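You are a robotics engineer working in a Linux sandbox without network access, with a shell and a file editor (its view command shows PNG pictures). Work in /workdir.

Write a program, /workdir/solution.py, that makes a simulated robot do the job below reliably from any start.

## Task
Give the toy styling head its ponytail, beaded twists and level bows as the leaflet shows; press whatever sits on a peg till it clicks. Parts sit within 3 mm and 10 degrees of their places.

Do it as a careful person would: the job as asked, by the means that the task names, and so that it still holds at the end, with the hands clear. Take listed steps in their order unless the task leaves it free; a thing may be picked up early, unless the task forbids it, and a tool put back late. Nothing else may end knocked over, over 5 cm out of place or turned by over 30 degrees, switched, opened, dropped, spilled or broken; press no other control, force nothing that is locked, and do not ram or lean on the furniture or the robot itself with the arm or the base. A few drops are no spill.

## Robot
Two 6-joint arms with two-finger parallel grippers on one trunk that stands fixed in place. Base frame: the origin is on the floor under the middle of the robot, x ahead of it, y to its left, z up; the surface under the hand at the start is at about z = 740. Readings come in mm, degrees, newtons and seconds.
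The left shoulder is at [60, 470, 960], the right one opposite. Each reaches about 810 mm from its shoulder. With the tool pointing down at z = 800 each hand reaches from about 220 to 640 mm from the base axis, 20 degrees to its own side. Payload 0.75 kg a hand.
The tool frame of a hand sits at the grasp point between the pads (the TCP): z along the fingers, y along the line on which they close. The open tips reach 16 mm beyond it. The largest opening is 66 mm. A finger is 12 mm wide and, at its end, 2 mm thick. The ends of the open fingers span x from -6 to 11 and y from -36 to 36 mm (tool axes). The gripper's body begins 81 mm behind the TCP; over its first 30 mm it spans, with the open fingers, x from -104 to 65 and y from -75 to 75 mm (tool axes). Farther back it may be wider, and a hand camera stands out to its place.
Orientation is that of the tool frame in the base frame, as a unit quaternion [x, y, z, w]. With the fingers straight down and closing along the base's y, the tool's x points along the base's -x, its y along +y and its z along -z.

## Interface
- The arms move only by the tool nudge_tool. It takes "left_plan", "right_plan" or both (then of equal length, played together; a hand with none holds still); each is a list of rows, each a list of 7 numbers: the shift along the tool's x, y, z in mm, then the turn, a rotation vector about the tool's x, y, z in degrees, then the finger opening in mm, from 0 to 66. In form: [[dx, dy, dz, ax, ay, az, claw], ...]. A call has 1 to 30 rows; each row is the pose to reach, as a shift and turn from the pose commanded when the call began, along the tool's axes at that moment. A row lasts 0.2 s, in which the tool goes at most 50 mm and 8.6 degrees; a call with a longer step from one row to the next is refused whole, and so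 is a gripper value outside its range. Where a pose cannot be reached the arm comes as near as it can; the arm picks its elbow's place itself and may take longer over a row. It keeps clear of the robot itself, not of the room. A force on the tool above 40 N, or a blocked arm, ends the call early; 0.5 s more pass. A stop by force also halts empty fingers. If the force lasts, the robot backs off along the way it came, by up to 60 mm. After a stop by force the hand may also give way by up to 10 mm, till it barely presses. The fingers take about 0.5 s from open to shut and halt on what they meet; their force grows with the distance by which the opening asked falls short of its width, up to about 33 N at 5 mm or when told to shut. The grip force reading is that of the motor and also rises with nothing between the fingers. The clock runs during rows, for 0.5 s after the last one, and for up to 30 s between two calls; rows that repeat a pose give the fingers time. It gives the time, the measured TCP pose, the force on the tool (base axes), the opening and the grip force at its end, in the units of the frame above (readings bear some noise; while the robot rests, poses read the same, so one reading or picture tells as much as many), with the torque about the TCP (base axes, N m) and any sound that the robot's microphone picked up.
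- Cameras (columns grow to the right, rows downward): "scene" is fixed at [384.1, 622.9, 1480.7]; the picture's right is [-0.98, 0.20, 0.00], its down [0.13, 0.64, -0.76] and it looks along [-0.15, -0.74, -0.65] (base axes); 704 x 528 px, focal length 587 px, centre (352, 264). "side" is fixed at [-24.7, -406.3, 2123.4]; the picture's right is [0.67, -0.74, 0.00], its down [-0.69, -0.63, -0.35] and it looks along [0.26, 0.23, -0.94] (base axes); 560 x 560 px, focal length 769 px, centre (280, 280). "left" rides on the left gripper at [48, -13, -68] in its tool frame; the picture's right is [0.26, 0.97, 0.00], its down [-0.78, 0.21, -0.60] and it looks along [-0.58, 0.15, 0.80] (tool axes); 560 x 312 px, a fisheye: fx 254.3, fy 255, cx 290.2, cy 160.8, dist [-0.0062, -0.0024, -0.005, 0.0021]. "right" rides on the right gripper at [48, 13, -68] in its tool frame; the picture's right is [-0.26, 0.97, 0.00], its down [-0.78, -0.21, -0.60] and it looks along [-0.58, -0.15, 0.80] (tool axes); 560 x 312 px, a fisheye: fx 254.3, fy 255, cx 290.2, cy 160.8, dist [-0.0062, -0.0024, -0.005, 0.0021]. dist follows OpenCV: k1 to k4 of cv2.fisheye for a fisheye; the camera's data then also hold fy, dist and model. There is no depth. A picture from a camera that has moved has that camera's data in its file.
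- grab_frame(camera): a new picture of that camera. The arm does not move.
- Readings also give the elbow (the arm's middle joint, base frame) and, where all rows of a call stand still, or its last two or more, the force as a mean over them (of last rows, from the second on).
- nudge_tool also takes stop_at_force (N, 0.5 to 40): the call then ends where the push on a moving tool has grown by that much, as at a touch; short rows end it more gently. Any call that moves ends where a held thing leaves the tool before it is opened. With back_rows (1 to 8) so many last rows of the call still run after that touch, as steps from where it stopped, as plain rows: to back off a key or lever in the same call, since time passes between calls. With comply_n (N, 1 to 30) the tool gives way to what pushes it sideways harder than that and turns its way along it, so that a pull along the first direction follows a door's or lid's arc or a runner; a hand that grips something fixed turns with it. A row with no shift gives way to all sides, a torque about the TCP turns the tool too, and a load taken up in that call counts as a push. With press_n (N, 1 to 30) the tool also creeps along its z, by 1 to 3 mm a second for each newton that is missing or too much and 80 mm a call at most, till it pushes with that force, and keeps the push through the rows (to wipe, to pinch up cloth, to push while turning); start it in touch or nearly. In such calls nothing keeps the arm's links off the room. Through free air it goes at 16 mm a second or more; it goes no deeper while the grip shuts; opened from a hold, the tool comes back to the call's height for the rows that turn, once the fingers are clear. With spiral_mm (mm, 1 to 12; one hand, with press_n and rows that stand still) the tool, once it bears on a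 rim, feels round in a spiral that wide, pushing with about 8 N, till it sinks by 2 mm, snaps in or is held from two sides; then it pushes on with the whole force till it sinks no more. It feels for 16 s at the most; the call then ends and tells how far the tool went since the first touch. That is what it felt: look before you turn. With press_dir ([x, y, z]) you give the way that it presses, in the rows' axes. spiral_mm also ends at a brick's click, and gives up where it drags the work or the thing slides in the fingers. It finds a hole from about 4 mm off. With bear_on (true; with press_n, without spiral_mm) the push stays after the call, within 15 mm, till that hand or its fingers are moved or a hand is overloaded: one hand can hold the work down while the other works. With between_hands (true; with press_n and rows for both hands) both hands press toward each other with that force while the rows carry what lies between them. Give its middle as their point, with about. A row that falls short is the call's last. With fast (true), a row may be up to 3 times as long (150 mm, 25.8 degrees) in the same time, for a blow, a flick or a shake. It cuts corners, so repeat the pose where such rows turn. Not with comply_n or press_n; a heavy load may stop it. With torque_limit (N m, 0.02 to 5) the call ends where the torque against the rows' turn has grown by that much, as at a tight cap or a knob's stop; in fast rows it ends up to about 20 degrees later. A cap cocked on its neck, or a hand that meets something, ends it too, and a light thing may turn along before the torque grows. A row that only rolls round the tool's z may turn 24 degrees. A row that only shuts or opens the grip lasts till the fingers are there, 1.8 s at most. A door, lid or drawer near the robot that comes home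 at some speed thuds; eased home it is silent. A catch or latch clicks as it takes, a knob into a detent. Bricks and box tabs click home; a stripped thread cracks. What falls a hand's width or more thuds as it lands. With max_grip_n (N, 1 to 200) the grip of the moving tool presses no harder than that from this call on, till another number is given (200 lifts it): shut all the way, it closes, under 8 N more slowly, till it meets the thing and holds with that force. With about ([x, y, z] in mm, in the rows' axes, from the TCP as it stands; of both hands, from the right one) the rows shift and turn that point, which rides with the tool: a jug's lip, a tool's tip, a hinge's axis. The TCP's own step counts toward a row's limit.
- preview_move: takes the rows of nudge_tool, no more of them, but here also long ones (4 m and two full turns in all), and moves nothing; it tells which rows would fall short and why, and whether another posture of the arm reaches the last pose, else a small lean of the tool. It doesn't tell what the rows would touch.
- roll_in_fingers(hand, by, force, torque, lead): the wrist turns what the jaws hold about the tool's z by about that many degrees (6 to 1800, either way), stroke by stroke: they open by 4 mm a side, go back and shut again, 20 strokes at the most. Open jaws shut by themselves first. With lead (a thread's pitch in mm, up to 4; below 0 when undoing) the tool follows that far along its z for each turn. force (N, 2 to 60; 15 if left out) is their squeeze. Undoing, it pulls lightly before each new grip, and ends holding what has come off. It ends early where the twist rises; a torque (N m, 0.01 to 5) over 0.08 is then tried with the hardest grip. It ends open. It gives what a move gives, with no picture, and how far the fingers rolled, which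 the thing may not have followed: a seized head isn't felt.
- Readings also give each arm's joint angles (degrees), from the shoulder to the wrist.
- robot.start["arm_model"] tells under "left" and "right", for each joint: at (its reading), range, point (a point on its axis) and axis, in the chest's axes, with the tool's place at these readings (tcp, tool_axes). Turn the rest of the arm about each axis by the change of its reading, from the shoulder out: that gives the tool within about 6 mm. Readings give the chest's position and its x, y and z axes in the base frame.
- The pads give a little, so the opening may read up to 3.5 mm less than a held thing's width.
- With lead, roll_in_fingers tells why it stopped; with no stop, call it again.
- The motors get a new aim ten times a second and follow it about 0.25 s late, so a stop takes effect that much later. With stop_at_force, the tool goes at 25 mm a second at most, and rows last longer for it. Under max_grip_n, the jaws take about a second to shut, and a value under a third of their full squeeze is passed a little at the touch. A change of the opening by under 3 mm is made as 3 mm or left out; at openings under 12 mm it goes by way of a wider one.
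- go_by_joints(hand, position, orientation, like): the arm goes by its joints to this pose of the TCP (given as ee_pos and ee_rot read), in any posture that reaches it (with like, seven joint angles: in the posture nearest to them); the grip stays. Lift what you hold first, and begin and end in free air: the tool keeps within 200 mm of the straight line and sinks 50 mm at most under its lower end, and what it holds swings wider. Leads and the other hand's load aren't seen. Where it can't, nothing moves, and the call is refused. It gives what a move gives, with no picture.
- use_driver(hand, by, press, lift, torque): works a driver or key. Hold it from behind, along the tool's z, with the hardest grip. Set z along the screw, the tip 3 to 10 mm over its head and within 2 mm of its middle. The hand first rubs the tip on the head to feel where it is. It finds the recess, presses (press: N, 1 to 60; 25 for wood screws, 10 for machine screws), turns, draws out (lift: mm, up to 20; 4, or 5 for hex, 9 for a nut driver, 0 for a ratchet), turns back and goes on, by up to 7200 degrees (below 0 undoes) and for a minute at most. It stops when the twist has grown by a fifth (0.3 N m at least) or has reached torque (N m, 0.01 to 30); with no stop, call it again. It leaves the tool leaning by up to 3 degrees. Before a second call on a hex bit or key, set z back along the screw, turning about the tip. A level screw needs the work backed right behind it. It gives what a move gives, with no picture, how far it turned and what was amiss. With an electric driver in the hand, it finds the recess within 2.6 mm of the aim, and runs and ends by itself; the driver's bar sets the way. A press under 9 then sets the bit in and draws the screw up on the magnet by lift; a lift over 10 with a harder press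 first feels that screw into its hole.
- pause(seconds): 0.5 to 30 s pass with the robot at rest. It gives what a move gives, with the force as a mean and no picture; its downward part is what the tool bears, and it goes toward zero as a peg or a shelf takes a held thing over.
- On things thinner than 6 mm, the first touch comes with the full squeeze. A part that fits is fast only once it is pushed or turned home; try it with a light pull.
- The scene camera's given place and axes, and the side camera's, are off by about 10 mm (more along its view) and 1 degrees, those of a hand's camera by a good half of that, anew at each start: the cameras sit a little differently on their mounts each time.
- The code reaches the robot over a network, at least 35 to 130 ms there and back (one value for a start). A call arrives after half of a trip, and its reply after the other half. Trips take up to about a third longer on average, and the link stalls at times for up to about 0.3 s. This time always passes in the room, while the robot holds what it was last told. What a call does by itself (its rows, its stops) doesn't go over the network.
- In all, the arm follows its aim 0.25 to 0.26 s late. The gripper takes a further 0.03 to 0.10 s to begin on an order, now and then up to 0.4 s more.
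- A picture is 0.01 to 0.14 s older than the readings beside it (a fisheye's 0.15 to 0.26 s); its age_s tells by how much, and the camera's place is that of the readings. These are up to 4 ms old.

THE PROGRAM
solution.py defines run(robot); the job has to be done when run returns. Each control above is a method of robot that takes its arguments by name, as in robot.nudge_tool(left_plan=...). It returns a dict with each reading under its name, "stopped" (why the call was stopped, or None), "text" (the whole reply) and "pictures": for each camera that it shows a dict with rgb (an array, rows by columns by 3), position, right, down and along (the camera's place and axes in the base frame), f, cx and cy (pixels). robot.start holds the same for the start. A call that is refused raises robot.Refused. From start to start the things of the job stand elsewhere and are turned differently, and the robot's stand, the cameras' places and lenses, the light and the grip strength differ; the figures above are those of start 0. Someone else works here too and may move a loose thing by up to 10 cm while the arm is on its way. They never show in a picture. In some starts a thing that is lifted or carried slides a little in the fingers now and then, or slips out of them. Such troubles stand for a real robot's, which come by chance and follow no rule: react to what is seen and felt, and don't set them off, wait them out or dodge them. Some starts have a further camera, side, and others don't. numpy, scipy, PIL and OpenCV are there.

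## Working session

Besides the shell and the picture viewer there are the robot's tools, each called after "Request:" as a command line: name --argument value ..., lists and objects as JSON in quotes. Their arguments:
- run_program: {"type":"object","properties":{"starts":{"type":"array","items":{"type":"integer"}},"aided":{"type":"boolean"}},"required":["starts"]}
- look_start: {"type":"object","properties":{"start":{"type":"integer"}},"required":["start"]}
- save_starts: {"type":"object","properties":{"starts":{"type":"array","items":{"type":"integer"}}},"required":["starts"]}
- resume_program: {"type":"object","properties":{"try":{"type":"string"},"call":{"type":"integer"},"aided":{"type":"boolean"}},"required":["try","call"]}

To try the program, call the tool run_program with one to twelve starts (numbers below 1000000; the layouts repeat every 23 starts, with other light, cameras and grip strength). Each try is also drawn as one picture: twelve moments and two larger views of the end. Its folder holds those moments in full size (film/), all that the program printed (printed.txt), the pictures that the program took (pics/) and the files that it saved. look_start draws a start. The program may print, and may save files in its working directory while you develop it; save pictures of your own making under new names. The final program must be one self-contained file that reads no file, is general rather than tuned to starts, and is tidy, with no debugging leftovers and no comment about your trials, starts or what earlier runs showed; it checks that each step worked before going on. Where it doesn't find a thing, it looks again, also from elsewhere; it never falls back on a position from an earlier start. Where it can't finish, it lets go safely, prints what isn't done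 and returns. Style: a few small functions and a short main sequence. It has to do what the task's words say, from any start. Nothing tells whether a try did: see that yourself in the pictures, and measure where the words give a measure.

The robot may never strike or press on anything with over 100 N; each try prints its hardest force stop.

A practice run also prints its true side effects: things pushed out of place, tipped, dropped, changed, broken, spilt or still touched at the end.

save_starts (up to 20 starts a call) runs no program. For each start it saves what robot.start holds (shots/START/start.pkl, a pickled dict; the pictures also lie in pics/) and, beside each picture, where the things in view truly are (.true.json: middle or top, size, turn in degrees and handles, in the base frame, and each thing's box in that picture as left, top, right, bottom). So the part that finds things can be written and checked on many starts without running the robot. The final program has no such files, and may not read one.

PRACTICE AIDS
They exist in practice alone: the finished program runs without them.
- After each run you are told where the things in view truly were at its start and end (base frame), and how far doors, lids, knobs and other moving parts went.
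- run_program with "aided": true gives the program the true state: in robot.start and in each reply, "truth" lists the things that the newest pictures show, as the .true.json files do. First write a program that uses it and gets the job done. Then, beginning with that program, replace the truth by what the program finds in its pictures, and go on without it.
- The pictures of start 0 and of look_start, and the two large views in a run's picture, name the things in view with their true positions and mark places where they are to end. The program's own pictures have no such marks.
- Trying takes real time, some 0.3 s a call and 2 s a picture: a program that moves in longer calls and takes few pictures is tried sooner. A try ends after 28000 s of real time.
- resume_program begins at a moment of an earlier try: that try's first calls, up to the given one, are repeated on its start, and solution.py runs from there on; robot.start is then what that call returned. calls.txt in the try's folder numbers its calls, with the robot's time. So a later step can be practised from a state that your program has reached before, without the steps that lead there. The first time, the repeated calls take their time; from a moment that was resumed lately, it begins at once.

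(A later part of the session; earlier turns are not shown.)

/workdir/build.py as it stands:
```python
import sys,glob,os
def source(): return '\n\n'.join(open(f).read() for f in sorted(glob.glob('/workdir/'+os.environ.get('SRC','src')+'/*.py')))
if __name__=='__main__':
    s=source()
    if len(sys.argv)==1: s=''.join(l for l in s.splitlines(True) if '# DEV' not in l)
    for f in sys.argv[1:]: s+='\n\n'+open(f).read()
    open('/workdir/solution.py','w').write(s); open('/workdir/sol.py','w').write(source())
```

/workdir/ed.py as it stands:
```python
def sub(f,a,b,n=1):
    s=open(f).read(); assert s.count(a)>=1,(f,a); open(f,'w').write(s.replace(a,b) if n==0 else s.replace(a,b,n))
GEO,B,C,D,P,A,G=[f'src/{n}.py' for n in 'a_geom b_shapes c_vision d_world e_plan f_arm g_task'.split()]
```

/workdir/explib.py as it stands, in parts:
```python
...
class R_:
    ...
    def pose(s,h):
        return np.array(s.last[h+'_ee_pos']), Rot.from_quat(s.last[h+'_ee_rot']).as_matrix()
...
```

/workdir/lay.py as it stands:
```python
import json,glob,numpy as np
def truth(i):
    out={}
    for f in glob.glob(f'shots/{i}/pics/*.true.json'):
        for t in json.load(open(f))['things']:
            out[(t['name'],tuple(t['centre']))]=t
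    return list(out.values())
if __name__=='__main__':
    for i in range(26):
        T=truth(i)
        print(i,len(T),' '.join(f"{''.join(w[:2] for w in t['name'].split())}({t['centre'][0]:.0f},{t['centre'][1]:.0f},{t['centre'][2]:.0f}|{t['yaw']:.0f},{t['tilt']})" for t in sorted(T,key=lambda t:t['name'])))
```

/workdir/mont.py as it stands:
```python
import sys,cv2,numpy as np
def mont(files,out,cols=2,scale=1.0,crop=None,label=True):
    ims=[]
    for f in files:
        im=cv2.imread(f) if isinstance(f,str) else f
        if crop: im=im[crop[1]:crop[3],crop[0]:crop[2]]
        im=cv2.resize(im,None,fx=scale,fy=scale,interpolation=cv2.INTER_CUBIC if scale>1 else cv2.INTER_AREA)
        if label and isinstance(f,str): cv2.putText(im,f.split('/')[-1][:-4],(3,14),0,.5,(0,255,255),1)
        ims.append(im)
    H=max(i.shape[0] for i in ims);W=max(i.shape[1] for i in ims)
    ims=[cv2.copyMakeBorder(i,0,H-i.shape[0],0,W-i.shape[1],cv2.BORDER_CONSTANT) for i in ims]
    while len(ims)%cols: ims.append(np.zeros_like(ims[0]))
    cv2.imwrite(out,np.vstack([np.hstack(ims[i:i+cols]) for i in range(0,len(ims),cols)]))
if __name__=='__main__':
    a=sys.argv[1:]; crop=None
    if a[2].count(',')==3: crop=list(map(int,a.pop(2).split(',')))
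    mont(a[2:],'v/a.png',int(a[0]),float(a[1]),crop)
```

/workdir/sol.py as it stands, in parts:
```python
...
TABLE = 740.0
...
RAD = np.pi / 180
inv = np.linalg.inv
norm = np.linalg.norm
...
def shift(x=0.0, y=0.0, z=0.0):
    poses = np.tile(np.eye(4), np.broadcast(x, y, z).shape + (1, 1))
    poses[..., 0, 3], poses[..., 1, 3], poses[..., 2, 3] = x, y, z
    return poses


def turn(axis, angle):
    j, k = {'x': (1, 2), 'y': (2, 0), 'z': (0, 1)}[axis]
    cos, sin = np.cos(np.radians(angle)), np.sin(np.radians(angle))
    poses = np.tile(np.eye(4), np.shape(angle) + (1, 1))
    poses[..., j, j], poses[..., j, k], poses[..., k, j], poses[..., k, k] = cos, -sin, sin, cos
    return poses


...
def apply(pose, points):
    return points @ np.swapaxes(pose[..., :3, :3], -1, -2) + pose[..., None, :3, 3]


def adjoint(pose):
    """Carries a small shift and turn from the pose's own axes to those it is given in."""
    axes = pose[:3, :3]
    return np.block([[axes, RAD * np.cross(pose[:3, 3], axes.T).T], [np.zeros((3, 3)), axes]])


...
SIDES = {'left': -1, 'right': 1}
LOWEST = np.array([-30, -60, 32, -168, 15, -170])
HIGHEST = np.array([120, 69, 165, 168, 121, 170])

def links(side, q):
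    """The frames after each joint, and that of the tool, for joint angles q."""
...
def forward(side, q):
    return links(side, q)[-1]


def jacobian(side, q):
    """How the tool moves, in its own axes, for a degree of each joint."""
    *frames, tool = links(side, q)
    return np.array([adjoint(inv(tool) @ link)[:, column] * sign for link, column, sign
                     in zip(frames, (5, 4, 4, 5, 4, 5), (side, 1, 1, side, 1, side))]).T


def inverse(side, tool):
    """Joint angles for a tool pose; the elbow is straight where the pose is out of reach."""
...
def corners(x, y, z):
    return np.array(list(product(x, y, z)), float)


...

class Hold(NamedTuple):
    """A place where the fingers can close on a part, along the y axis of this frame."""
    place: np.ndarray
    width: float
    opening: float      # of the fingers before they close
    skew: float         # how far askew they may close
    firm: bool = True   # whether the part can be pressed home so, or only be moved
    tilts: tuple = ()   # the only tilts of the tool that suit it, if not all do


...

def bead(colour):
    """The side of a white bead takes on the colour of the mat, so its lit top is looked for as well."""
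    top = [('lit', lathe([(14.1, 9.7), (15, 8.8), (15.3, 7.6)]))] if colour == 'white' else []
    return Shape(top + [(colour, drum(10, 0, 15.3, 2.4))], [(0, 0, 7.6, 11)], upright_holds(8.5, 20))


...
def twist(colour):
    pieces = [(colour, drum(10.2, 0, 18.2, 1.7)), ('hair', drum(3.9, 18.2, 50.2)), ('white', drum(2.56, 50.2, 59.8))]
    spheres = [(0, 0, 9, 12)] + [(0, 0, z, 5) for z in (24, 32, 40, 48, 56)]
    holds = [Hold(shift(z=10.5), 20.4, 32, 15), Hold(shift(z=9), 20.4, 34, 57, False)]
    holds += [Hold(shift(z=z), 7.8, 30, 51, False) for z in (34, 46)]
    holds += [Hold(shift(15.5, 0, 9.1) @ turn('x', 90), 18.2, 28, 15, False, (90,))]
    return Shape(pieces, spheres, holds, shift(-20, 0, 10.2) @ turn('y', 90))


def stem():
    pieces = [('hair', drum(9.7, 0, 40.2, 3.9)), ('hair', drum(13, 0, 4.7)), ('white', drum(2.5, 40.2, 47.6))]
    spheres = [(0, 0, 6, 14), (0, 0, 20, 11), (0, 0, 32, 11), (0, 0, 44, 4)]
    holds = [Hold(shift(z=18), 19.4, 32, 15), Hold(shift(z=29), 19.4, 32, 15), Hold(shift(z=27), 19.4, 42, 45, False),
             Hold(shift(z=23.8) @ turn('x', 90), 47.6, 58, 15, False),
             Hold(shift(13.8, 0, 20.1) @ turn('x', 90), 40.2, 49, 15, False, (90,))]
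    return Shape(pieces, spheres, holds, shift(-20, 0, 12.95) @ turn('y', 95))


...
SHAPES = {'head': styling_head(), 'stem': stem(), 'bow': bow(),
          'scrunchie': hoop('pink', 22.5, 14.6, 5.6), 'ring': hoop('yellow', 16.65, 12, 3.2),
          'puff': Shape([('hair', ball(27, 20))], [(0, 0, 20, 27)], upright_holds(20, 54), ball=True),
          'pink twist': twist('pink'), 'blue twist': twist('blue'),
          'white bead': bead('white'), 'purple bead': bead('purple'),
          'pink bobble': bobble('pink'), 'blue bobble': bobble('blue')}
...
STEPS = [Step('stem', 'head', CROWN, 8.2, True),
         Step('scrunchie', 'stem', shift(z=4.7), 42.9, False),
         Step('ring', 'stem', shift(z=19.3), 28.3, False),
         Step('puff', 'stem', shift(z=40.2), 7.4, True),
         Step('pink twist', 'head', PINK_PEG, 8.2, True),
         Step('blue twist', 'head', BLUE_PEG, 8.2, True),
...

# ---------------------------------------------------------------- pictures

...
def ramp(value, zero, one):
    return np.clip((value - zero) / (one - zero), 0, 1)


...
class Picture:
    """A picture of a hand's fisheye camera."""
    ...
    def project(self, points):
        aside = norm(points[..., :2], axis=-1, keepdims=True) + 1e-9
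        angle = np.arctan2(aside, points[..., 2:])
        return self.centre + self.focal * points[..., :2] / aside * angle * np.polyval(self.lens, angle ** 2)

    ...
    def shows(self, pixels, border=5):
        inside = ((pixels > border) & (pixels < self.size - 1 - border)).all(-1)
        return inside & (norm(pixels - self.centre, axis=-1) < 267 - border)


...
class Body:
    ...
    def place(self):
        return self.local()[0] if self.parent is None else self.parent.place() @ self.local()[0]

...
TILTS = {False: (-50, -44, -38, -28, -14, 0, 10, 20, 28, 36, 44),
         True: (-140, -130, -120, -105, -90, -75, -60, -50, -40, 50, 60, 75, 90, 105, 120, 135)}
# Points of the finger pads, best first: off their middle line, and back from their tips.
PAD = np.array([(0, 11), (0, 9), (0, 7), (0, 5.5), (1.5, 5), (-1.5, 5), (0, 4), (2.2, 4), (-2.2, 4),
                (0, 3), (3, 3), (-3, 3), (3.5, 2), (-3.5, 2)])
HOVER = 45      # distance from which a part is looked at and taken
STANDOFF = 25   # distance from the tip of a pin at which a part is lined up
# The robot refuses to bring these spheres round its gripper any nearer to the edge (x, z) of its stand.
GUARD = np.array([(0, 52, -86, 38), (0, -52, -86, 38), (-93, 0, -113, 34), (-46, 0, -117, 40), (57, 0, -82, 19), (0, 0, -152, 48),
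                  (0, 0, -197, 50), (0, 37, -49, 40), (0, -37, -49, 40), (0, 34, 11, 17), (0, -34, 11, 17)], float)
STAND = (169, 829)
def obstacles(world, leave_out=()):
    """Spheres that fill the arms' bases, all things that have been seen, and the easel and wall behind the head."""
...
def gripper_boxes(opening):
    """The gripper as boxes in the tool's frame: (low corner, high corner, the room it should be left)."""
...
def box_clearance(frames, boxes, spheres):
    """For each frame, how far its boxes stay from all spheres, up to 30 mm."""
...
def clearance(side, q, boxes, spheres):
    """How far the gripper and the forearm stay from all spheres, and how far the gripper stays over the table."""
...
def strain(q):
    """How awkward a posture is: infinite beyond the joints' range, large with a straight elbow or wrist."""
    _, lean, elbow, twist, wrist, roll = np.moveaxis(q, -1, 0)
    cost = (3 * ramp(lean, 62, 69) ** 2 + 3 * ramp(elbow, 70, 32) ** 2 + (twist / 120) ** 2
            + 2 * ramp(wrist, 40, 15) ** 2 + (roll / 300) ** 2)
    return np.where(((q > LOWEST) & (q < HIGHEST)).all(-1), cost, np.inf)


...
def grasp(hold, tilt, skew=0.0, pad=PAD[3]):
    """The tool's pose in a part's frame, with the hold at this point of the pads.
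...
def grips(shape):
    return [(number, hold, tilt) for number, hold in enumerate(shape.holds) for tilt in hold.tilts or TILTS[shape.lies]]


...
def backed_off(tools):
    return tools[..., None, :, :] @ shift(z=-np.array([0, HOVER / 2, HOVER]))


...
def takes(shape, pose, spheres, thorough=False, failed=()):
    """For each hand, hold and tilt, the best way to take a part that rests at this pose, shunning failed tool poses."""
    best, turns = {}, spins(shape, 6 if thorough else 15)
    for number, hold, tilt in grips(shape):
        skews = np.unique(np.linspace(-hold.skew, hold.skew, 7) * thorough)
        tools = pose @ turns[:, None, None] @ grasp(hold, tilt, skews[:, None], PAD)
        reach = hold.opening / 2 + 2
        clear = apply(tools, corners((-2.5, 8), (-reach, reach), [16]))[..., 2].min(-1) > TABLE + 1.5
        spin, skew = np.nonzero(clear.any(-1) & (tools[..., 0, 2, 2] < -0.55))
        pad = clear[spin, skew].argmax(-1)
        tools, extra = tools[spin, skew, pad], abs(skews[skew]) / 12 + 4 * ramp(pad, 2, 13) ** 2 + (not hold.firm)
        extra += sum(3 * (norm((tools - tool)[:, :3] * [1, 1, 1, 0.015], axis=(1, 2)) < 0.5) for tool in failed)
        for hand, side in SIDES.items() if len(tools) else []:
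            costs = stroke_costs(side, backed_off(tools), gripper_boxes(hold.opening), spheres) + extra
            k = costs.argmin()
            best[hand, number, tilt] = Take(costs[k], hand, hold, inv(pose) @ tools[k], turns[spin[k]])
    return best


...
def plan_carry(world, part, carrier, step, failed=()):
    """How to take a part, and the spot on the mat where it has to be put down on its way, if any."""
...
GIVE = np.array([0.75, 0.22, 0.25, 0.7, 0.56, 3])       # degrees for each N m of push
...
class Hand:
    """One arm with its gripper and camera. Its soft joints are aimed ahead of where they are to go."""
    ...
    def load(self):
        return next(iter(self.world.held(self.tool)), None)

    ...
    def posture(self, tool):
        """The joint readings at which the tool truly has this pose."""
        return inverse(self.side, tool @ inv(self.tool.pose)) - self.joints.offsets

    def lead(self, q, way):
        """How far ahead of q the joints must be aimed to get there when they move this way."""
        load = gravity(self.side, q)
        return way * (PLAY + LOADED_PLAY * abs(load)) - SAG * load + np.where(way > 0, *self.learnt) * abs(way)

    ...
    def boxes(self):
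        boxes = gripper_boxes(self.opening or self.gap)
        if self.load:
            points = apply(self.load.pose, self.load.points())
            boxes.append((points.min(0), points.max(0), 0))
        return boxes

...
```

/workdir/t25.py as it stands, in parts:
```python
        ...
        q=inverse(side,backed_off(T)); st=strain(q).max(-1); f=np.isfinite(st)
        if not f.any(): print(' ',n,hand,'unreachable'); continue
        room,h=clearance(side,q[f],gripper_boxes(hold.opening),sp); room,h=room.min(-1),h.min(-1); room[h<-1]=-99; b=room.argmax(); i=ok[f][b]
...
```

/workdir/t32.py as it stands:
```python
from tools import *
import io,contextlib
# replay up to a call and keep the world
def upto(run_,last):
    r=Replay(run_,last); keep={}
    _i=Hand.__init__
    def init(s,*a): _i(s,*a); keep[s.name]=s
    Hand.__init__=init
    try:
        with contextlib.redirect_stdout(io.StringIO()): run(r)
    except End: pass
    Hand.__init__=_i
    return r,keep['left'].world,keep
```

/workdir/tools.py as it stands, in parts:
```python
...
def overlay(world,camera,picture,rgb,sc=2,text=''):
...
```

```bash
cd /workdir && python3 - <<'E' &
from t32 import *
r,w,H=upto('20:52',173)
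h=H['left']; print(h.q)
def guard(q): return (norm(np.maximum(apply(forward(h.side,q), GUARD[:, :3])[..., ::2] - STAND, 0), axis=-1) - GUARD[:, 3])
print(guard(h.q).round())
for f in (10,15,20,25,30,34):
    rows = adjoint(inv(h.load.pose)) @ jacobian(h.side, h.q)
    slack = h.q + h.lead(h.q, np.zeros(6))
    torque = -f * rows[2] / 1000 / RAD
    friction = h.q + h.lead(h.q, np.clip(2 * torque, -1, 1)) - slack
    a=slack + np.clip(GIVE * torque + 0.7 * friction, -6, 6)
    print(f,(a-h.q).round(1),(forward(h.side,a)-forward(h.side,h.q))[:3,3].round(),guard(a).round())
print(forward(h.side,h.q).round(2))
E
cat > t33.py <<'E'
from t32 import *
# crops of one part in each picture: run name first last
name=sys.argv[2].replace('_',' '); _l=Hand.look; ims=[]
def look(s,*a):
    _l(s,*a); r=s.robot
    for p in s.world.parts:
      if p.name==name and p.known and r.n>=int(sys.argv[3]):
        pic=Picture(dict(r.log[r.n][2]['pictures'][s.name],rgb=r.rgb)); u=pic.project((inv(s.camera.place())@p.place()@[0,0,15,1])[:3])
        if pic.shows(u):
            im=overlay(s.world,s.camera,pic,r.rgb,3); im=cv2.getRectSubPix(im,(280,280),tuple(map(float,u*3)))
            cv2.putText(im,f'{r.n} {p.fit or 0:.2f} v{p.in_view:.2f} {np.degrees(np.arctan2(p.pose[1,2],p.pose[0,2])):.0f}',(3,16),0,.6,(0,0,255),2); ims.append(im)
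Hand.look=look
upto(sys.argv[1],int(sys.argv[4])); mont(ims[:30],'v/a.png',6,.9)
E
python3 t33.py 20:49 pink_twist 0 228; wait
```

```text
[  67.7    36.33   97.17 -116.27   37.46    5.34]
[154. 127.  51.  82. 205. 102.  94. 163. 150. 220. 216.]
10 [ 2.2  0.3 -0.  -0.2 -1.   0. ] [-22. -14.  -4.] [136. 109.  31.  65. 189.  89.  86. 143. 130. 196. 194.]
15 [ 3.3  0.7  0.1 -0.2 -1.5  0. ] [-34. -19. -11.] [125.  98.  20.  54. 178.  81.  80. 130. 119. 182. 182.]
20 [ 4.4  1.1  0.2 -0.3 -2.   0. ] [-45. -24. -17.] [114.  88.   9.  44. 168.  72.  74. 118. 108. 169. 170.]
25 [ 5.5  1.5  0.3 -0.3 -2.5  0. ] [-57. -29. -23.] [103.  77.  -2.  34. 157.  64.  69. 105.  97. 155. 158.]
30 [ 6.   1.9  0.4 -0.3 -3.   0. ] [-63. -31. -29.] [ 95.  71.  -9.  26. 150.  58.  65.  97.  90. 147. 151.]
34 [ 6.   2.3  0.5 -0.4 -3.4  0. ] [-65. -30. -34.] [ 91.  69. -13.  23. 147.  55.  62.  94.  88. 144. 150.]
[[  0.6   -0.12   0.79 386.64]
 [  0.52  -0.69  -0.5  -39.42]
 [  0.61   0.71  -0.35 889.84]
 [  0.     0.     0.     1.  ]]
```

View /workdir/v/a.png

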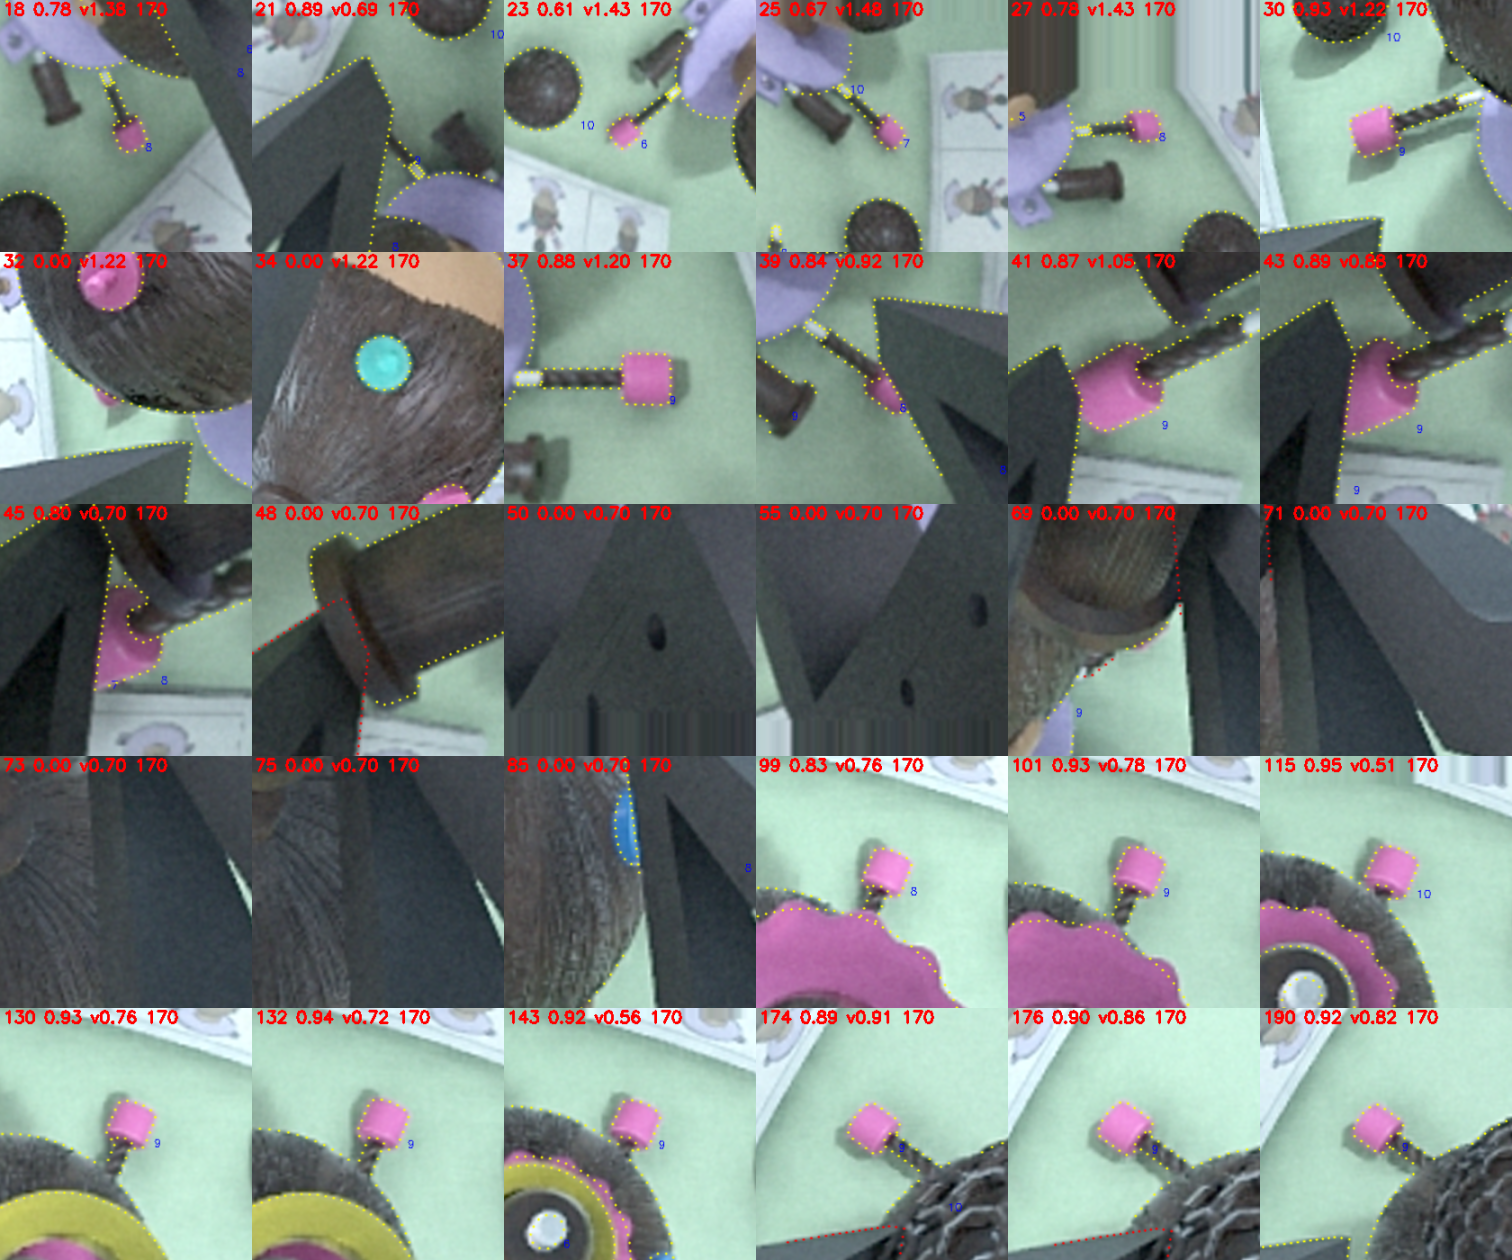

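```bash
cd /workdir && cat > t34.py <<'E'
from tools import *
import tools; sys.modules['t32']=tools
w=pickle.load(open(sys.argv[1],'rb')); name=sys.argv[2].replace('_',' ')
rng=np.random.default_rng(0)
for part in [p for p in w.parts if p.name==name and p.parent is None]:
  sp=obstacles(w,[part]); print(name,(part.pose[:3,3]-w.head.pose[:3,3]).round(),part.pose[:3,2].round(2))
  extra=eval(sys.argv[3]) if len(sys.argv)>3 else []
  for n,hold in enumerate(part.shape.holds+extra):
    for hand,side in SIDES.items():
        N=60000; spin=rng.uniform(0,360,N) if part.shape.round else rng.choice([0,180],N); tilt=rng.uniform(-150,150,N) if not hold.tilts else rng.choice(hold.tilts,N)*1.; skew=rng.uniform(-hold.skew,hold.skew,N)
        T=part.pose@turn('z',spin)[:,None]@grasp(hold,tilt[:,None],skew[:,None],PAD); r=hold.opening/2+2
        cl=apply(T,corners((-2.5,8),(-r,r),[16]))[...,2].min(-1)>TABLE+1.5; ok=np.nonzero(cl.any(-1)&(T[:,0,2,2]<-.4))[0]; pad=cl[ok].argmax(-1); T=T[ok,pad]
        q=inverse(side,backed_off(T)); st=strain(q).max(-1); f=np.isfinite(st)
        if not f.any(): print(' ',n,hand,'unreachable'); continue
        room,h=clearance(side,q[f],gripper_boxes(hold.opening),sp); room,h=room.min(-1),h.min(-1); room[h<-1]=-99; b=(np.minimum(room,8)-st[f]-pad[f]/4).argmax(); i=ok[f][b]
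        print(' ',n,hand,f'n {(room>0).sum()} room {room[b]:.1f} tilt {tilt[i]:.0f} skew {skew[i]:.0f} pad {pad[f][b]} strain {st[f][b]:.1f} z',T[f][b][:3,2].round(2),'y',T[f][b][:3,1].round(2),q[f][b][0].round())
E
python3 t34.py /tmp/w49.pkl pink_twist "[Hold(shift(15.5, 0, 9.1) @ turn('x', 90), 18.2, 32, 35, False, (90,)),Hold(shift(15.5, 0, 9.1) @ turn('x', 90), 18.2, 32, 35, False, (60,75,90,105,120)),Hold(shift(-15.5, 0, 9.1) @ turn('x', 90), 18.2, 32, 35, False, (-60,-75,-90,-105,-120))]"
```

```text
pink twist [116. -50.   9.] [-0.98  0.18  0.  ]
  0 left n 0 room -46.9 tilt -59 skew -15 pad 3 strain 4.6 z [ 0.5  -0.04 -0.86] y [ 0.08 -0.99  0.09] [  45.   68.   38.  -25.   52. -118.]
  0 right unreachable
  1 left n 0 room -25.8 tilt -75 skew 31 pad 12 strain 4.6 z [ 0.14 -0.53 -0.84] y [-0.64 -0.69  0.33] [ 32.  68.  39.  29.  52. 160.]
  1 right unreachable
  2 left n 0 room -31.2 tilt -82 skew 33 pad 12 strain 3.6 z [ 0.03 -0.51 -0.86] y [-0.67 -0.65  0.36] [ 32.  67.  40.  29.  58. 157.]
  2 right n 0 room -21.9 tilt 67 skew 51 pad 11 strain 5.2 z [ 0.37  0.67 -0.64] y [-0.67  0.68  0.31] [ 42.  69.  45.  40.  23. -26.]
  3 left n 0 room -39.8 tilt -83 skew 36 pad 10 strain 2.1 z [ 0.02 -0.48 -0.88] y [-0.7  -0.63  0.33] [ 33.  65.  44.  28.  57. 156.]
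  3 right n 0 room -20.7 tilt 69 skew 49 pad 13 strain 3.5 z [ 0.36  0.7  -0.61] y [-0.65  0.66  0.37] [ 42.  67.  51.  55.  20. -38.]
  4 left unreachable
  4 right unreachable
  5 left unreachable
  5 right unreachable
  6 left n 0 room -10.4 tilt 60 skew -22 pad 3 strain 4.2 z [ 0.06 -0.7  -0.71] y [-0.89  0.28 -0.35] [26. 68. 43. 49. 53. 66.]
  6 right n 9 room 4.6 tilt 120 skew 26 pad 11 strain 5.2 z [ 0.36  0.74 -0.58] y [-0.89  0.09 -0.44] [  38.   69.   47.   62.   24. -108.]
  7 left n 0 room -10.6 tilt -120 skew 22 pad 3 strain 4.3 z [ 0.06 -0.7  -0.72] y [-0.9   0.28 -0.35] [26. 69. 43. 48. 53. 67.]
  7 right n 4 room 9.0 tilt -60 skew -25 pad 13 strain 5.1 z [ 0.35  0.75 -0.56] y [-0.9   0.11 -0.42] [  38.   69.   48.   67.   24. -112.]
```

```bash
cd /workdir; python3 - <<'E'
import pickle
s=pickle.load(open('shots/3/start.pkl','rb'))
m=s['arm_model']['right']; print(m if not isinstance(m,dict) else {k:v for k,v in m.items()})
print([k for k in s], s['chest position'] if 'chest position' in s else '')
E
```

```text
run 020 = starts 49,35,41,42,43,60,68,56,63,52,61,26 (src_020): easel by vision, head first, put_back, touch height, check_seated
{'at': [62.96, 33.97, 0.0, 38.69, 0.05, 108.33, 62.64], 'range': [[-175.0, 175.0], [-104.0, 70.0], [0.0, 0.0], [2.0, 178.0], [-175.0, 175.0], [-105.0, 126.0], [-175.0, 175.0]], 'point': [[60.0, -470.0, -48.1], [60.0, -470.0, 0.0], [60.0, -470.0, 0.0], [158.7, -276.7, 215.5], [245.5, -106.7, 275.1], [288.9, -21.6, 304.9], [288.0, -23.2, 200.2]], 'axis': [[0.0, 0.0, 1.0], [-0.8907, 0.4546, 0.0], [0.0, 0.0, 0.0], [-0.8907, 0.4546, 0.0], [0.434, 0.8502, 0.298], [-0.8908, 0.4544, 0.0009], [-0.0087, -0.015, -0.9999]], 'slides': [False, False, False, False, False, False, False], 'tcp': [287.2, -24.6, 105.2], 'tool_axes': [[-1.0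, -0.0049, 0.008], [-0.0051, 0.9999, -0.015], [-0.0079, -0.015, -0.9999]]}
['stopped', 'text', 't', 'left_ee_pos', 'left_ee_rot', 'left_contact_force', 'left_ft_torque', 'left_finger_gap', 'left_grip_force', 'left_joint angles', 'left_elbow', 'right_ee_pos', 'right_ee_rot', 'right_contact_force', 'right_ft_torque', 'right_finger_gap', 'right_grip_force', 'right_joint angles', 'right_elbow', 'chest position', 'chest axes', 'pictures', 'arm_model'] [0.2, -0.1, 960.1]
```

```bash
cd /workdir && python3 - <<'E'
from ed import *
sub(P,"""# Points of the finger pads, best first: off their middle line, and back from their tips.
PAD = np.array([(0, 11), (0, 9), (0, 7), (0, 5.5), (1.5, 5), (-1.5, 5), (0, 4), (2.2, 4), (-2.2, 4),
                (0, 3), (3, 3), (-3, 3), (3.5, 2), (-3.5, 2)])
""","")
sub(B,"""class Hold(NamedTuple):""","""# Points of the finger pads, best first: off their middle line, and back from their tips.
PAD = np.array([(0, 11), (0, 9), (0, 7), (0, 5.5), (1.5, 5), (-1.5, 5), (0, 4), (2.2, 4), (-2.2, 4),
                (0, 3), (3, 3), (-3, 3), (3.5, 2), (-3.5, 2)])


class Hold(NamedTuple):""")
sub(B,"""    opening: float      # of the fingers before they close
    skew: float         # how far askew they may close
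    firm: bool = True   # whether the part can be pressed home so, or only be moved
    tilts: tuple = ()   # the only tilts of the tool that suit it, if not all do
""","""    opening: float          # of the fingers before they close
    skew: float             # how far askew they may close
    firm: bool = True       # whether the part can be pressed home so, or only be moved
    pads: np.ndarray = PAD  # where on the fingers it may come to lie
""")
sub(B,"""def bead(colour):""","""def end_hold(length, pin):
    \"\"\"A hold on both end faces of a drum, with the fingertips short of the pin that stands out of one.\"\"\"
    return Hold(shift(z=length / 2) @ turn('x', 90), length, length + 11, 24, False, np.array([(0, -pin - 0.5)]))


def bead(colour):""")
sub(B,"""    holds += [Hold(shift(z=z), 7.8, 30, 51, False) for z in (34, 46)]
    holds += [Hold(shift(15.5, 0, 9.1) @ turn('x', 90), 18.2, 28, 15, False, (90,))]
""","""    holds += [Hold(shift(z=z), 7.8, 30, 51, False) for z in (34, 46)] + [end_hold(18.2, 3.9)]
""")
sub(B,""", 47.6, 58, 15, False),
             Hold(shift(13.8, 0, 20.1) @ turn('x', 90), 40.2, 49, 15, False, (90,))]""",""", 47.6, 58, 15, False), end_hold(40.2, 2.5)]""")
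sub(P,"hold.tilts or TILTS","TILTS")
sub(P,"skews[:, None], PAD)","skews[:, None], hold.pads)")
sub(GEO,"HIGHEST = np.array([120, 69,","HIGHEST = np.array([120, 70.2,")
sub(P,"3 * ramp(lean, 62, 69) ** 2 +","3 * ramp(lean, 62, 69) ** 2 + 6 * ramp(lean, 69, 70.2) +")
sub('t34.py',"tilt=rng.uniform(-150,150,N) if not hold.tilts else rng.choice(hold.tilts,N)*1.","tilt=rng.uniform(-150,150,N)")
sub('t34.py',"skew[:,None],PAD)","skew[:,None],hold.pads)")
sub('t34.py',"  sp=obstacles","  part.shape=SHAPES[name]; sp=obstacles")
sub('t34.py',"w=pickle","_H=Hold; tools.Hold=Hold; w=pickle")
E
python3 t34.py /tmp/w49.pkl pink_twist "[end_hold(18.2,3.9)._replace(skew=35)]"
```

```text
pink twist [116. -50.   9.] [-0.98  0.18  0.  ]
  0 left n 0 room -46.9 tilt -59 skew -15 pad 3 strain 4.6 z [ 0.5  -0.04 -0.86] y [ 0.08 -0.99  0.09] [  45.   68.   38.  -25.   52. -118.]
  0 right unreachable
  1 left n 0 room -25.8 tilt -75 skew 31 pad 12 strain 4.6 z [ 0.14 -0.53 -0.84] y [-0.64 -0.69  0.33] [ 32.  68.  39.  29.  52. 160.]
  1 right n 0 room -99.0 tilt 39 skew 30 pad 13 strain 12.1 z [ 0.77  0.47 -0.43] y [-0.35  0.88  0.33] [  49.   70.   52. -108.   17.  138.]
  2 left n 0 room -31.2 tilt -82 skew 33 pad 12 strain 3.6 z [ 0.03 -0.51 -0.86] y [-0.67 -0.65  0.36] [ 32.  67.  40.  29.  58. 157.]
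  2 right n 0 room -18.1 tilt 70 skew 48 pad 13 strain 6.6 z [ 0.35  0.68 -0.65] y [-0.64  0.68  0.37] [ 41.  69.  44.  42.  25. -24.]
  3 left n 0 room -39.8 tilt -83 skew 36 pad 10 strain 2.1 z [ 0.02 -0.48 -0.88] y [-0.7  -0.63  0.33] [ 33.  65.  44.  28.  57. 156.]
  3 right n 0 room -20.7 tilt 69 skew 49 pad 13 strain 3.5 z [ 0.36  0.7  -0.61] y [-0.65  0.66  0.37] [ 42.  67.  51.  55.  20. -38.]
  4 left n 0 room -16.5 tilt -123 skew 24 pad 0 strain 2.6 z [ 0.09 -0.72 -0.69] y [-0.88  0.26 -0.39] [27. 67. 48. 53. 49. 61.]
  4 right n 43 room 8.4 tilt -7 skew -18 pad 0 strain 5.6 z [ 0.44  0.69 -0.57] y [-0.9   0.39 -0.22] [ 40.  69.  48.  58.  17. -82.]
  5 left n 0 room -16.8 tilt -117 skew 26 pad 0 strain 3.5 z [ 0.08 -0.69 -0.72] y [-0.86  0.32 -0.4 ] [27. 68. 44. 48. 51. 63.]
  5 right n 24 room 8.1 tilt -35 skew -22 pad 0 strain 5.7 z [ 0.43  0.7  -0.57] y [-0.9   0.27 -0.35] [ 40.  69.  48.  61.  17. -95.]
```

```bash
cd /workdir && python3 - <<'E'
from ed import *
sub(P,"-50, -40, 50, 60,","-50, -40, -20, 0, 20, 50, 60,")
E
cat > t35.py <<'E'
from tools import *
import tools; sys.modules['t32']=tools
w=pickle.load(open(sys.argv[1],'rb')); name=sys.argv[2].replace('_',' ')
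for b in w.things: b.shape=SHAPES[b.name]
p=next(p for p in w.parts if p.name==name and p.parent is None); P0=p.pose; H0=w.head.pose; step=next(s for s in STEPS if s.part==name); print(H0[:3,3])
for d in ((0,0,0),(-4,0,-1),(2,2,0),(3,3,-1),(5,5,0),(-8,-3,0)):
    p.pose=shift(*d)@P0; w.head.pose=shift(*d)@H0
    T=takes(p.shape,p.pose,obstacles(w,[p]),True); print(d,sorted((round(float(v.cost),1),k) for k,v in T.items())[:4])
p.pose=P0; w.head.pose=H0; t0=time.time()
take,spot=plan_carry(w,p,w.head,step); print(take.cost,take.hand,inverse(SIDES[take.hand],backed_off(p.pose@take.tool)),(p.pose@take.tool),spot,time.time()-t0)
E
python3 t35.py /tmp/w49.pkl pink_twist
```

```text
[481.95  98.6  741.07]
(0, 0, 0) [(9.3, ('right', 4, 0)), (13.2, ('right', 4, -20)), (13.3, ('right', 4, 135)), (15.6, ('right', 4, 20))]
(-4, 0, -1) [(8.0, ('right', 4, 0)), (9.0, ('right', 4, -20)), (11.5, ('right', 4, 20)), (12.6, ('right', 4, -50))]
(2, 2, 0) [(13.5, ('right', 4, 0)), (17.0, ('right', 4, 135)), (21.1, ('right', 4, -40)), (34.1, ('right', 4, -140))]
(3, 3, -1) [(36.9, ('right', 4, -140)), (inf, ('left', 0, -140)), (inf, ('left', 0, -130)), (inf, ('left', 0, -120))]
(5, 5, 0) [(inf, ('left', 0, -140)), (inf, ('left', 0, -130)), (inf, ('left', 0, -120)), (inf, ('left', 0, -105))]
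(-8, -3, 0) [(6.5, ('right', 4, 0)), (6.7, ('right', 4, -20)), (7.2, ('right', 4, -40)), (7.3, ('right', 4, -140))]
15.172824641511836 right [[  39.61   69.24   47.21   60.97   19.56  -82.87]
 [  38.93   63.17   57.39   72.3    18.47  -95.2 ]
 [  38.21   57.97   65.66   81.35   18.37 -105.13]] [[ -0.1   -0.91   0.41 580.65]
 [ -0.58   0.39   0.72  36.81]
 [ -0.81  -0.16  -0.57 764.18]
 [  0.     0.     0.     1.  ]] [[  -0.     -0.71   -0.71  326.09]
 [   0.     -0.71    0.71 -115.54]
 [  -1.      0.      0.    750.2 ]
 [   0.      0.      0.      1.  ]] 21.587908506393433
```

```bash
cd /workdir && sed -n 1,22p runs/020_start60/notes.txt | cut -c1-900; grep -n -B1 -A4 -E 'white bead|pink bobble' runs/020_start41/notes.txt | cut -c1-700; grep -A5 '^puff' runs/020_start49/notes.txt | cut -c1-200
```

```text
easel [ 160. -132.] missing []
stem right 1.0 tilt 90  # 27
   at [-0.5  0.  -0.1] fit 0.29 gap -0.9 held 0.33 [-0.1  0.6 -0.4] [ 0. -3. -0.]
# 73 nudge  the force on the tool passed its limit at 40 N (the reading
   fit 0.34 0.00 lined 1.3,0.8,12.9 (1.5,0.9,13.0 X1.3,1.0,13.0 (1.3,0.6,9.6 X1.4,0.6,9.7 (-2.3,-0.8,15.8 X-2.2,-0.9,15.9 (1.3,-0.4,5.6 X1.3,-0.3,5.7 (-4.4,1.0,12.3 X-4.4,1.0,12.3 down 1.4,-0.6,3.1 34N(-1) 1.7,-0.7,2.8
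   fit 0.04 0.95 lined 0.1,0.6,11.0 down 1.4,0.8,3.1 34N(36) 3.0,0.7,2.3
   fit 0.05 0.00 lined 0.4,-0.2,11.7 down 2.3,-0.2,1.7 34N(37) 3.5,-0.3,1.5
stem: the part does not go onto its pin
   left 0.75 1.05 [  -4.3   -0.9   49.7 -178.7   -0.   -15.7]
stem right 1.0 tilt 90  # 126
   at [-1.  -0.5  1.1] fit 0.78 gap -1.3 held 0.80 [-0.9 -0.   0.7] [-0.  0.  0.]
   fit 0.57 0.00 lined 0.7,0.5,10.4 (0.1,1.3,8.3 X0.1,0.8,7.9 (-0.3,0.7,8.0 p-0.3,0.2,2.3 down -0.3,0.4,2.1 20N(22) 0.1,0.3,0.6 tool [ 0.3 -0.3 -0.3]
   left 0.74 0.80 [-0.   0.2 -0.   1.2 -0.2  0. ]
scrunchie right 0.5 tilt 20  # 160
   at [-0.9 -1.   0.5] fit 1.00 gap -1.3 held 0.99 [ 0.  -0.1  0.1] [-0. -0. -0.]
   fit 1.00 0.00 lined 0.4,-1.0,45.3 down 0.5,-0.4,1.8 tool [ 0.1  0.4 -1.7]
   left 0.99 1.00 [-0.2 -0.6  0.   0.  -0.2  0. ]
ring right 0.6 tilt 10  # 189
   at [-0.   0.5  0.2] fit 1.00 gap -0.4 held 1.00 [ 0.7 -0.1  0.3] [-0. -0. -0.]
   fit 1.00 0.94 lined 0.7,1.2,31.5 down -0.2,0.6,1.9 tool [ 0.1 -0.6 -2. ]
   left 1.00 1.00 [-0.4  0.7  0.2 -0.3 -0.1 -0. ]
puff right 0.3 tilt 20  # 214
27-   left 0.70 1.20 [-0.1 -0.1 -0.1  0.3  0.  -0.2]
28:white bead right 4.4 tilt -14 relay # 235
29-   at [ 0.  -0.5  0.1] fit 0.64 gap -0.2 held 0.56 [ 0.  -0.4  0.5] [-0. -1.  0.]
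30-   left 0.91 1.28 [-0.7  0.8  0.   0.  -0.   0. ]
31:white bead left 1.2 tilt 20  # 253
32-   at [-0.4  0.8  0.1] fit 0.88 gap -0.6 held 0.79 [ 1.1 -0.7  1.1] [ 1. -0.  0.]
33-   fit 0.24 0.99 lined -0.2,0.7,44.9 (0.2,1.0,34.6 p-1.7,-1.2,30.5 down 0.5,-0.5,2.0 tool [ 1.   0.5 -1.7]
34-   left 0.70 0.93 [-0.7  0.2  0.1 -0.6 -1.1  0. ]
35:white bead right 10.8 tilt 36  # 287
36:white bead: the hand does not get to the part
37:white bead right 13.1 tilt -28  # 299
38:white bead: the hand does not get to the part
39:white bead right 13.8 tilt 36  # 311
40:white bead: the hand does not get to the part
41:white bead right 14.4 tilt -44 relay # 324
42:white bead: the part is no longer where it was
43:white bead right 16.1 tilt -28  # 348
44:white bead: the hand does not get to the part
45:white bead right 16.8 tilt 36  # 359
46-   at [ 0.2  0.9 -2.5] fit 1.00 gap 0.2 held 0.88 [-0.3  0.7 -0.1] [-0. -2. -0.]
47-   fit 0.92 0.99 lined -0.3,-1.0,44.1 (-1.7,1.3,33.8 p0.8,1.4,26.5 down 0.1,0.7,1.6 tool [ 1.3  0.1 -0.8]
48-   left 1.00 1.00 [ 0.1  0.3  0.2  0.   0.  -0. ]
49-purple bead left 1.5 tilt 36  # 394
--
56-   left 1.00 1.00 [-0.3  0.9  0.1  1.5 -0.5 -0. ]
57:pink bobble left 2.5 tilt 36  # 451
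58-   at [-0.   0.7 -0. ] fit 0.99 gap -1.0 held 0.92 [-0.1 -0.2 -0.1] [0. 1. 0.]
59-   fit 0.99 0.00 lined -0.4,0.2,10.7 (2.1,-1.5,8.5 p1.9,0.1,6.1 down 2.2,-1.3,5.4
60-   fit 0.90 0.00 lined 0.9,-0.0,11.7 (2.3,-1.2,6.3 X2.4,-0.9,6.5 (1.7,-0.2,10.0 p2.0,0.2,7.2 (1.8,-0.5,6.4 X2.0,-0.3,6.4 (0.7,-3.0,11.2 X2.4,-2.4,11.0 (0.8,1.4,10.5 X1.6,1.4,10.6 (-1.8,-0.4,10.0 X-1.6,-0.6,10.1 (2.7,-0.7,7.1 X2.8,-0.7,7.0 (-0.6,0.5,9.4 X-0.4,0.8,9.6 (-2.0,-1.7,9.4 X-1.9,-1.4,9.7 (3.5,1.1,8.3 X3.4,1.0,8.4 (-2.2,-0.1,9.7 X-2.1,-0.1,9.8
61-   fit 0.95 0.00 lined 1.3,-0.0,10.7 (3.0,-0.9,7.8 p1.8,0.1,5.7 down 1.8,-1.1,3.9 10N(6) 0.7,0.2,1.2 tool [ 1.1 -0.2 -0.4]
puff right 3.6 tilt 44  # 143
   at [ 0.9 -0.2  1.5] fit 0.91 gap -3.4 held 0.98 [-0.   0.1  0.4] [-0. -0. -0.]
puff: the part cannot be brought there as it is held
   left 0.95 1.00 [ 0.6  0.5  0.  -0.   0.   0. ]
puff left 0.5 tilt 28  # 162
   at [ 0.6 -0.2  0.1] fit 0.95 gap -2.7 held 0.88 [0.1 0.2 0.4] [0. 0. 0.]
   fit 0.92 0.00 lined -1.1,0.7,12.0 (-2.0,-0.8,7.1 p-0.6,-0.1,1.3 down -0.3,-0.2,1.7 20N(24) 0.0,-0.1,-0.4 tool [-0.  -0.   0.5]
   left 0.96 0.46 [-0.  -0.  -0.   0.5 -0.   0. ]
Not done: pink twist, blue twist, white bead, white bead, purple bead, purple bead, pink bobble, blue bobble, bow, bow. The pink twist: it is nowhere to be seen, or out of reach.
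```

```bash
cd /workdir && export SRC=src_020 && python3 t33.py 20:60 stem 0 48 &
cd /workdir && export SRC=src_020 && python3 - <<'E'
from t32 import *
_s=Hand.settle
def settle(s,goal,tol):
    n=s.robot.n; ok=_s(s,goal,tol)
    if 285<n<375:
        q=s.q+s.joints.offsets; sp=obstacles(s.world,[p for p in s.world.parts if p.name=='white bead' and p.parent is None])
        F=links(s.side,q); B=s.boxes(); c=[(round(float(box_clearance(F[-1][None],[b],sp)[0]),1),k) for k,b in enumerate(B)]
        k=min(c)[1]; j=np.argmin([box_clearance(F[-1][None],[B[k]],x[None])[0] for x in sp])
        print(n,s.robot.n,ok,'err',(s.tool.place()-goal)[:3,3].round(1),'dq',(s.posture(goal)-s.q).round(1),'q',s.q.round(),'F',s.force.round(),min(c),sp[j].round(),file=sys.stderr)
    return ok
Hand.settle=settle
upto('20:41',376)
E
wait
```

```text
291 292 True err [ 0.3 -0.5  1. ] dq [-0.   0.3 -0.4  0.2  0.3  0.1] q [17. 64. 46. 36. 78. 78.] F [3. 1. 4.] (5.0, 15) [ 483. -151.  837.   62.]
293 298 False err [ 2.3 -2.4  1.8] dq [ 0.3  0.2 -0.  -0.   0.1  0.2] q [18. 65. 46. 37. 76. 78.] F [-10.  -6.   7.] (1.2, 5) [ 535. -181.  746.    9.]
303 304 True err [-3.   4.4 -0.7] dq [-0.6 -0.2  0.3  0.3 -0.3 -0.2] q [  21.   63.   44.   28.   78. -102.] F [ 0. -1.  4.] (-4.0, 14) [ 483. -151.  837.   62.]
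305 310 False err [ 3.  -0.3  3.8] dq [ 0.2  0.2  0.3 -0.1  0.1 -0.3] q [  21.   64.   44.   29.   76. -102.] F [ 3. -1. 12.] (-1.2, 14) [ 484. -151.  837.   62.]
315 317 True err [-2.3  0.3 -0.3] dq [-0.1 -0.2  0.2 -0.  -0.7 -0.2] q [17. 64. 46. 37. 79. 79.] F [ 6.  2. -7.] (3.8, 15) [ 484. -151.  837.   62.]
318 323 False err [ 2.6 -3.1  0.7] dq [ 0.5 -0.   0.1 -0.4  0.   0.2] q [18. 66. 46. 37. 76. 78.] F [-3. -3.  6.] (1.4, 5) [ 535. -181.  746.    9.]
350 352 True err [-0.2 -1.  -1.6] dq [-0.  -0.1 -0.   0.3  0.  -0.1] q [  20.   63.   45.   28.   78. -102.] F [-20.  -8.   3.] (1.3, 14) [ 483. -151.  837.   62.]
353 358 False err [2.  0.9 5.2] dq [ 0.1  0.5 -0.2 -0.5  0.2 -0.3] q [  21.   64.   45.   29.   75. -102.] F [13.  3. 15.] (-3.6, 14) [ 484. -151.  837.   62.]
363 365 True err [-1.4  1.5 -0. ] dq [-0.2 -0.1  0.3  0.1 -0.4 -0.4] q [17. 64. 46. 37. 78. 79.] F [ 6.  3. -7.] (2.8, 15) [ 484. -151.  837.   62.]
366 371 True err [ 1.4 -0.9  2.3] dq [ 0.2  0.3 -0.2 -0.2  0.1 -0.3] q [18. 65. 46. 37. 76. 79.] F [-9. -5. 14.] (-0.6, 15) [ 484. -151.  837.   62.]
```

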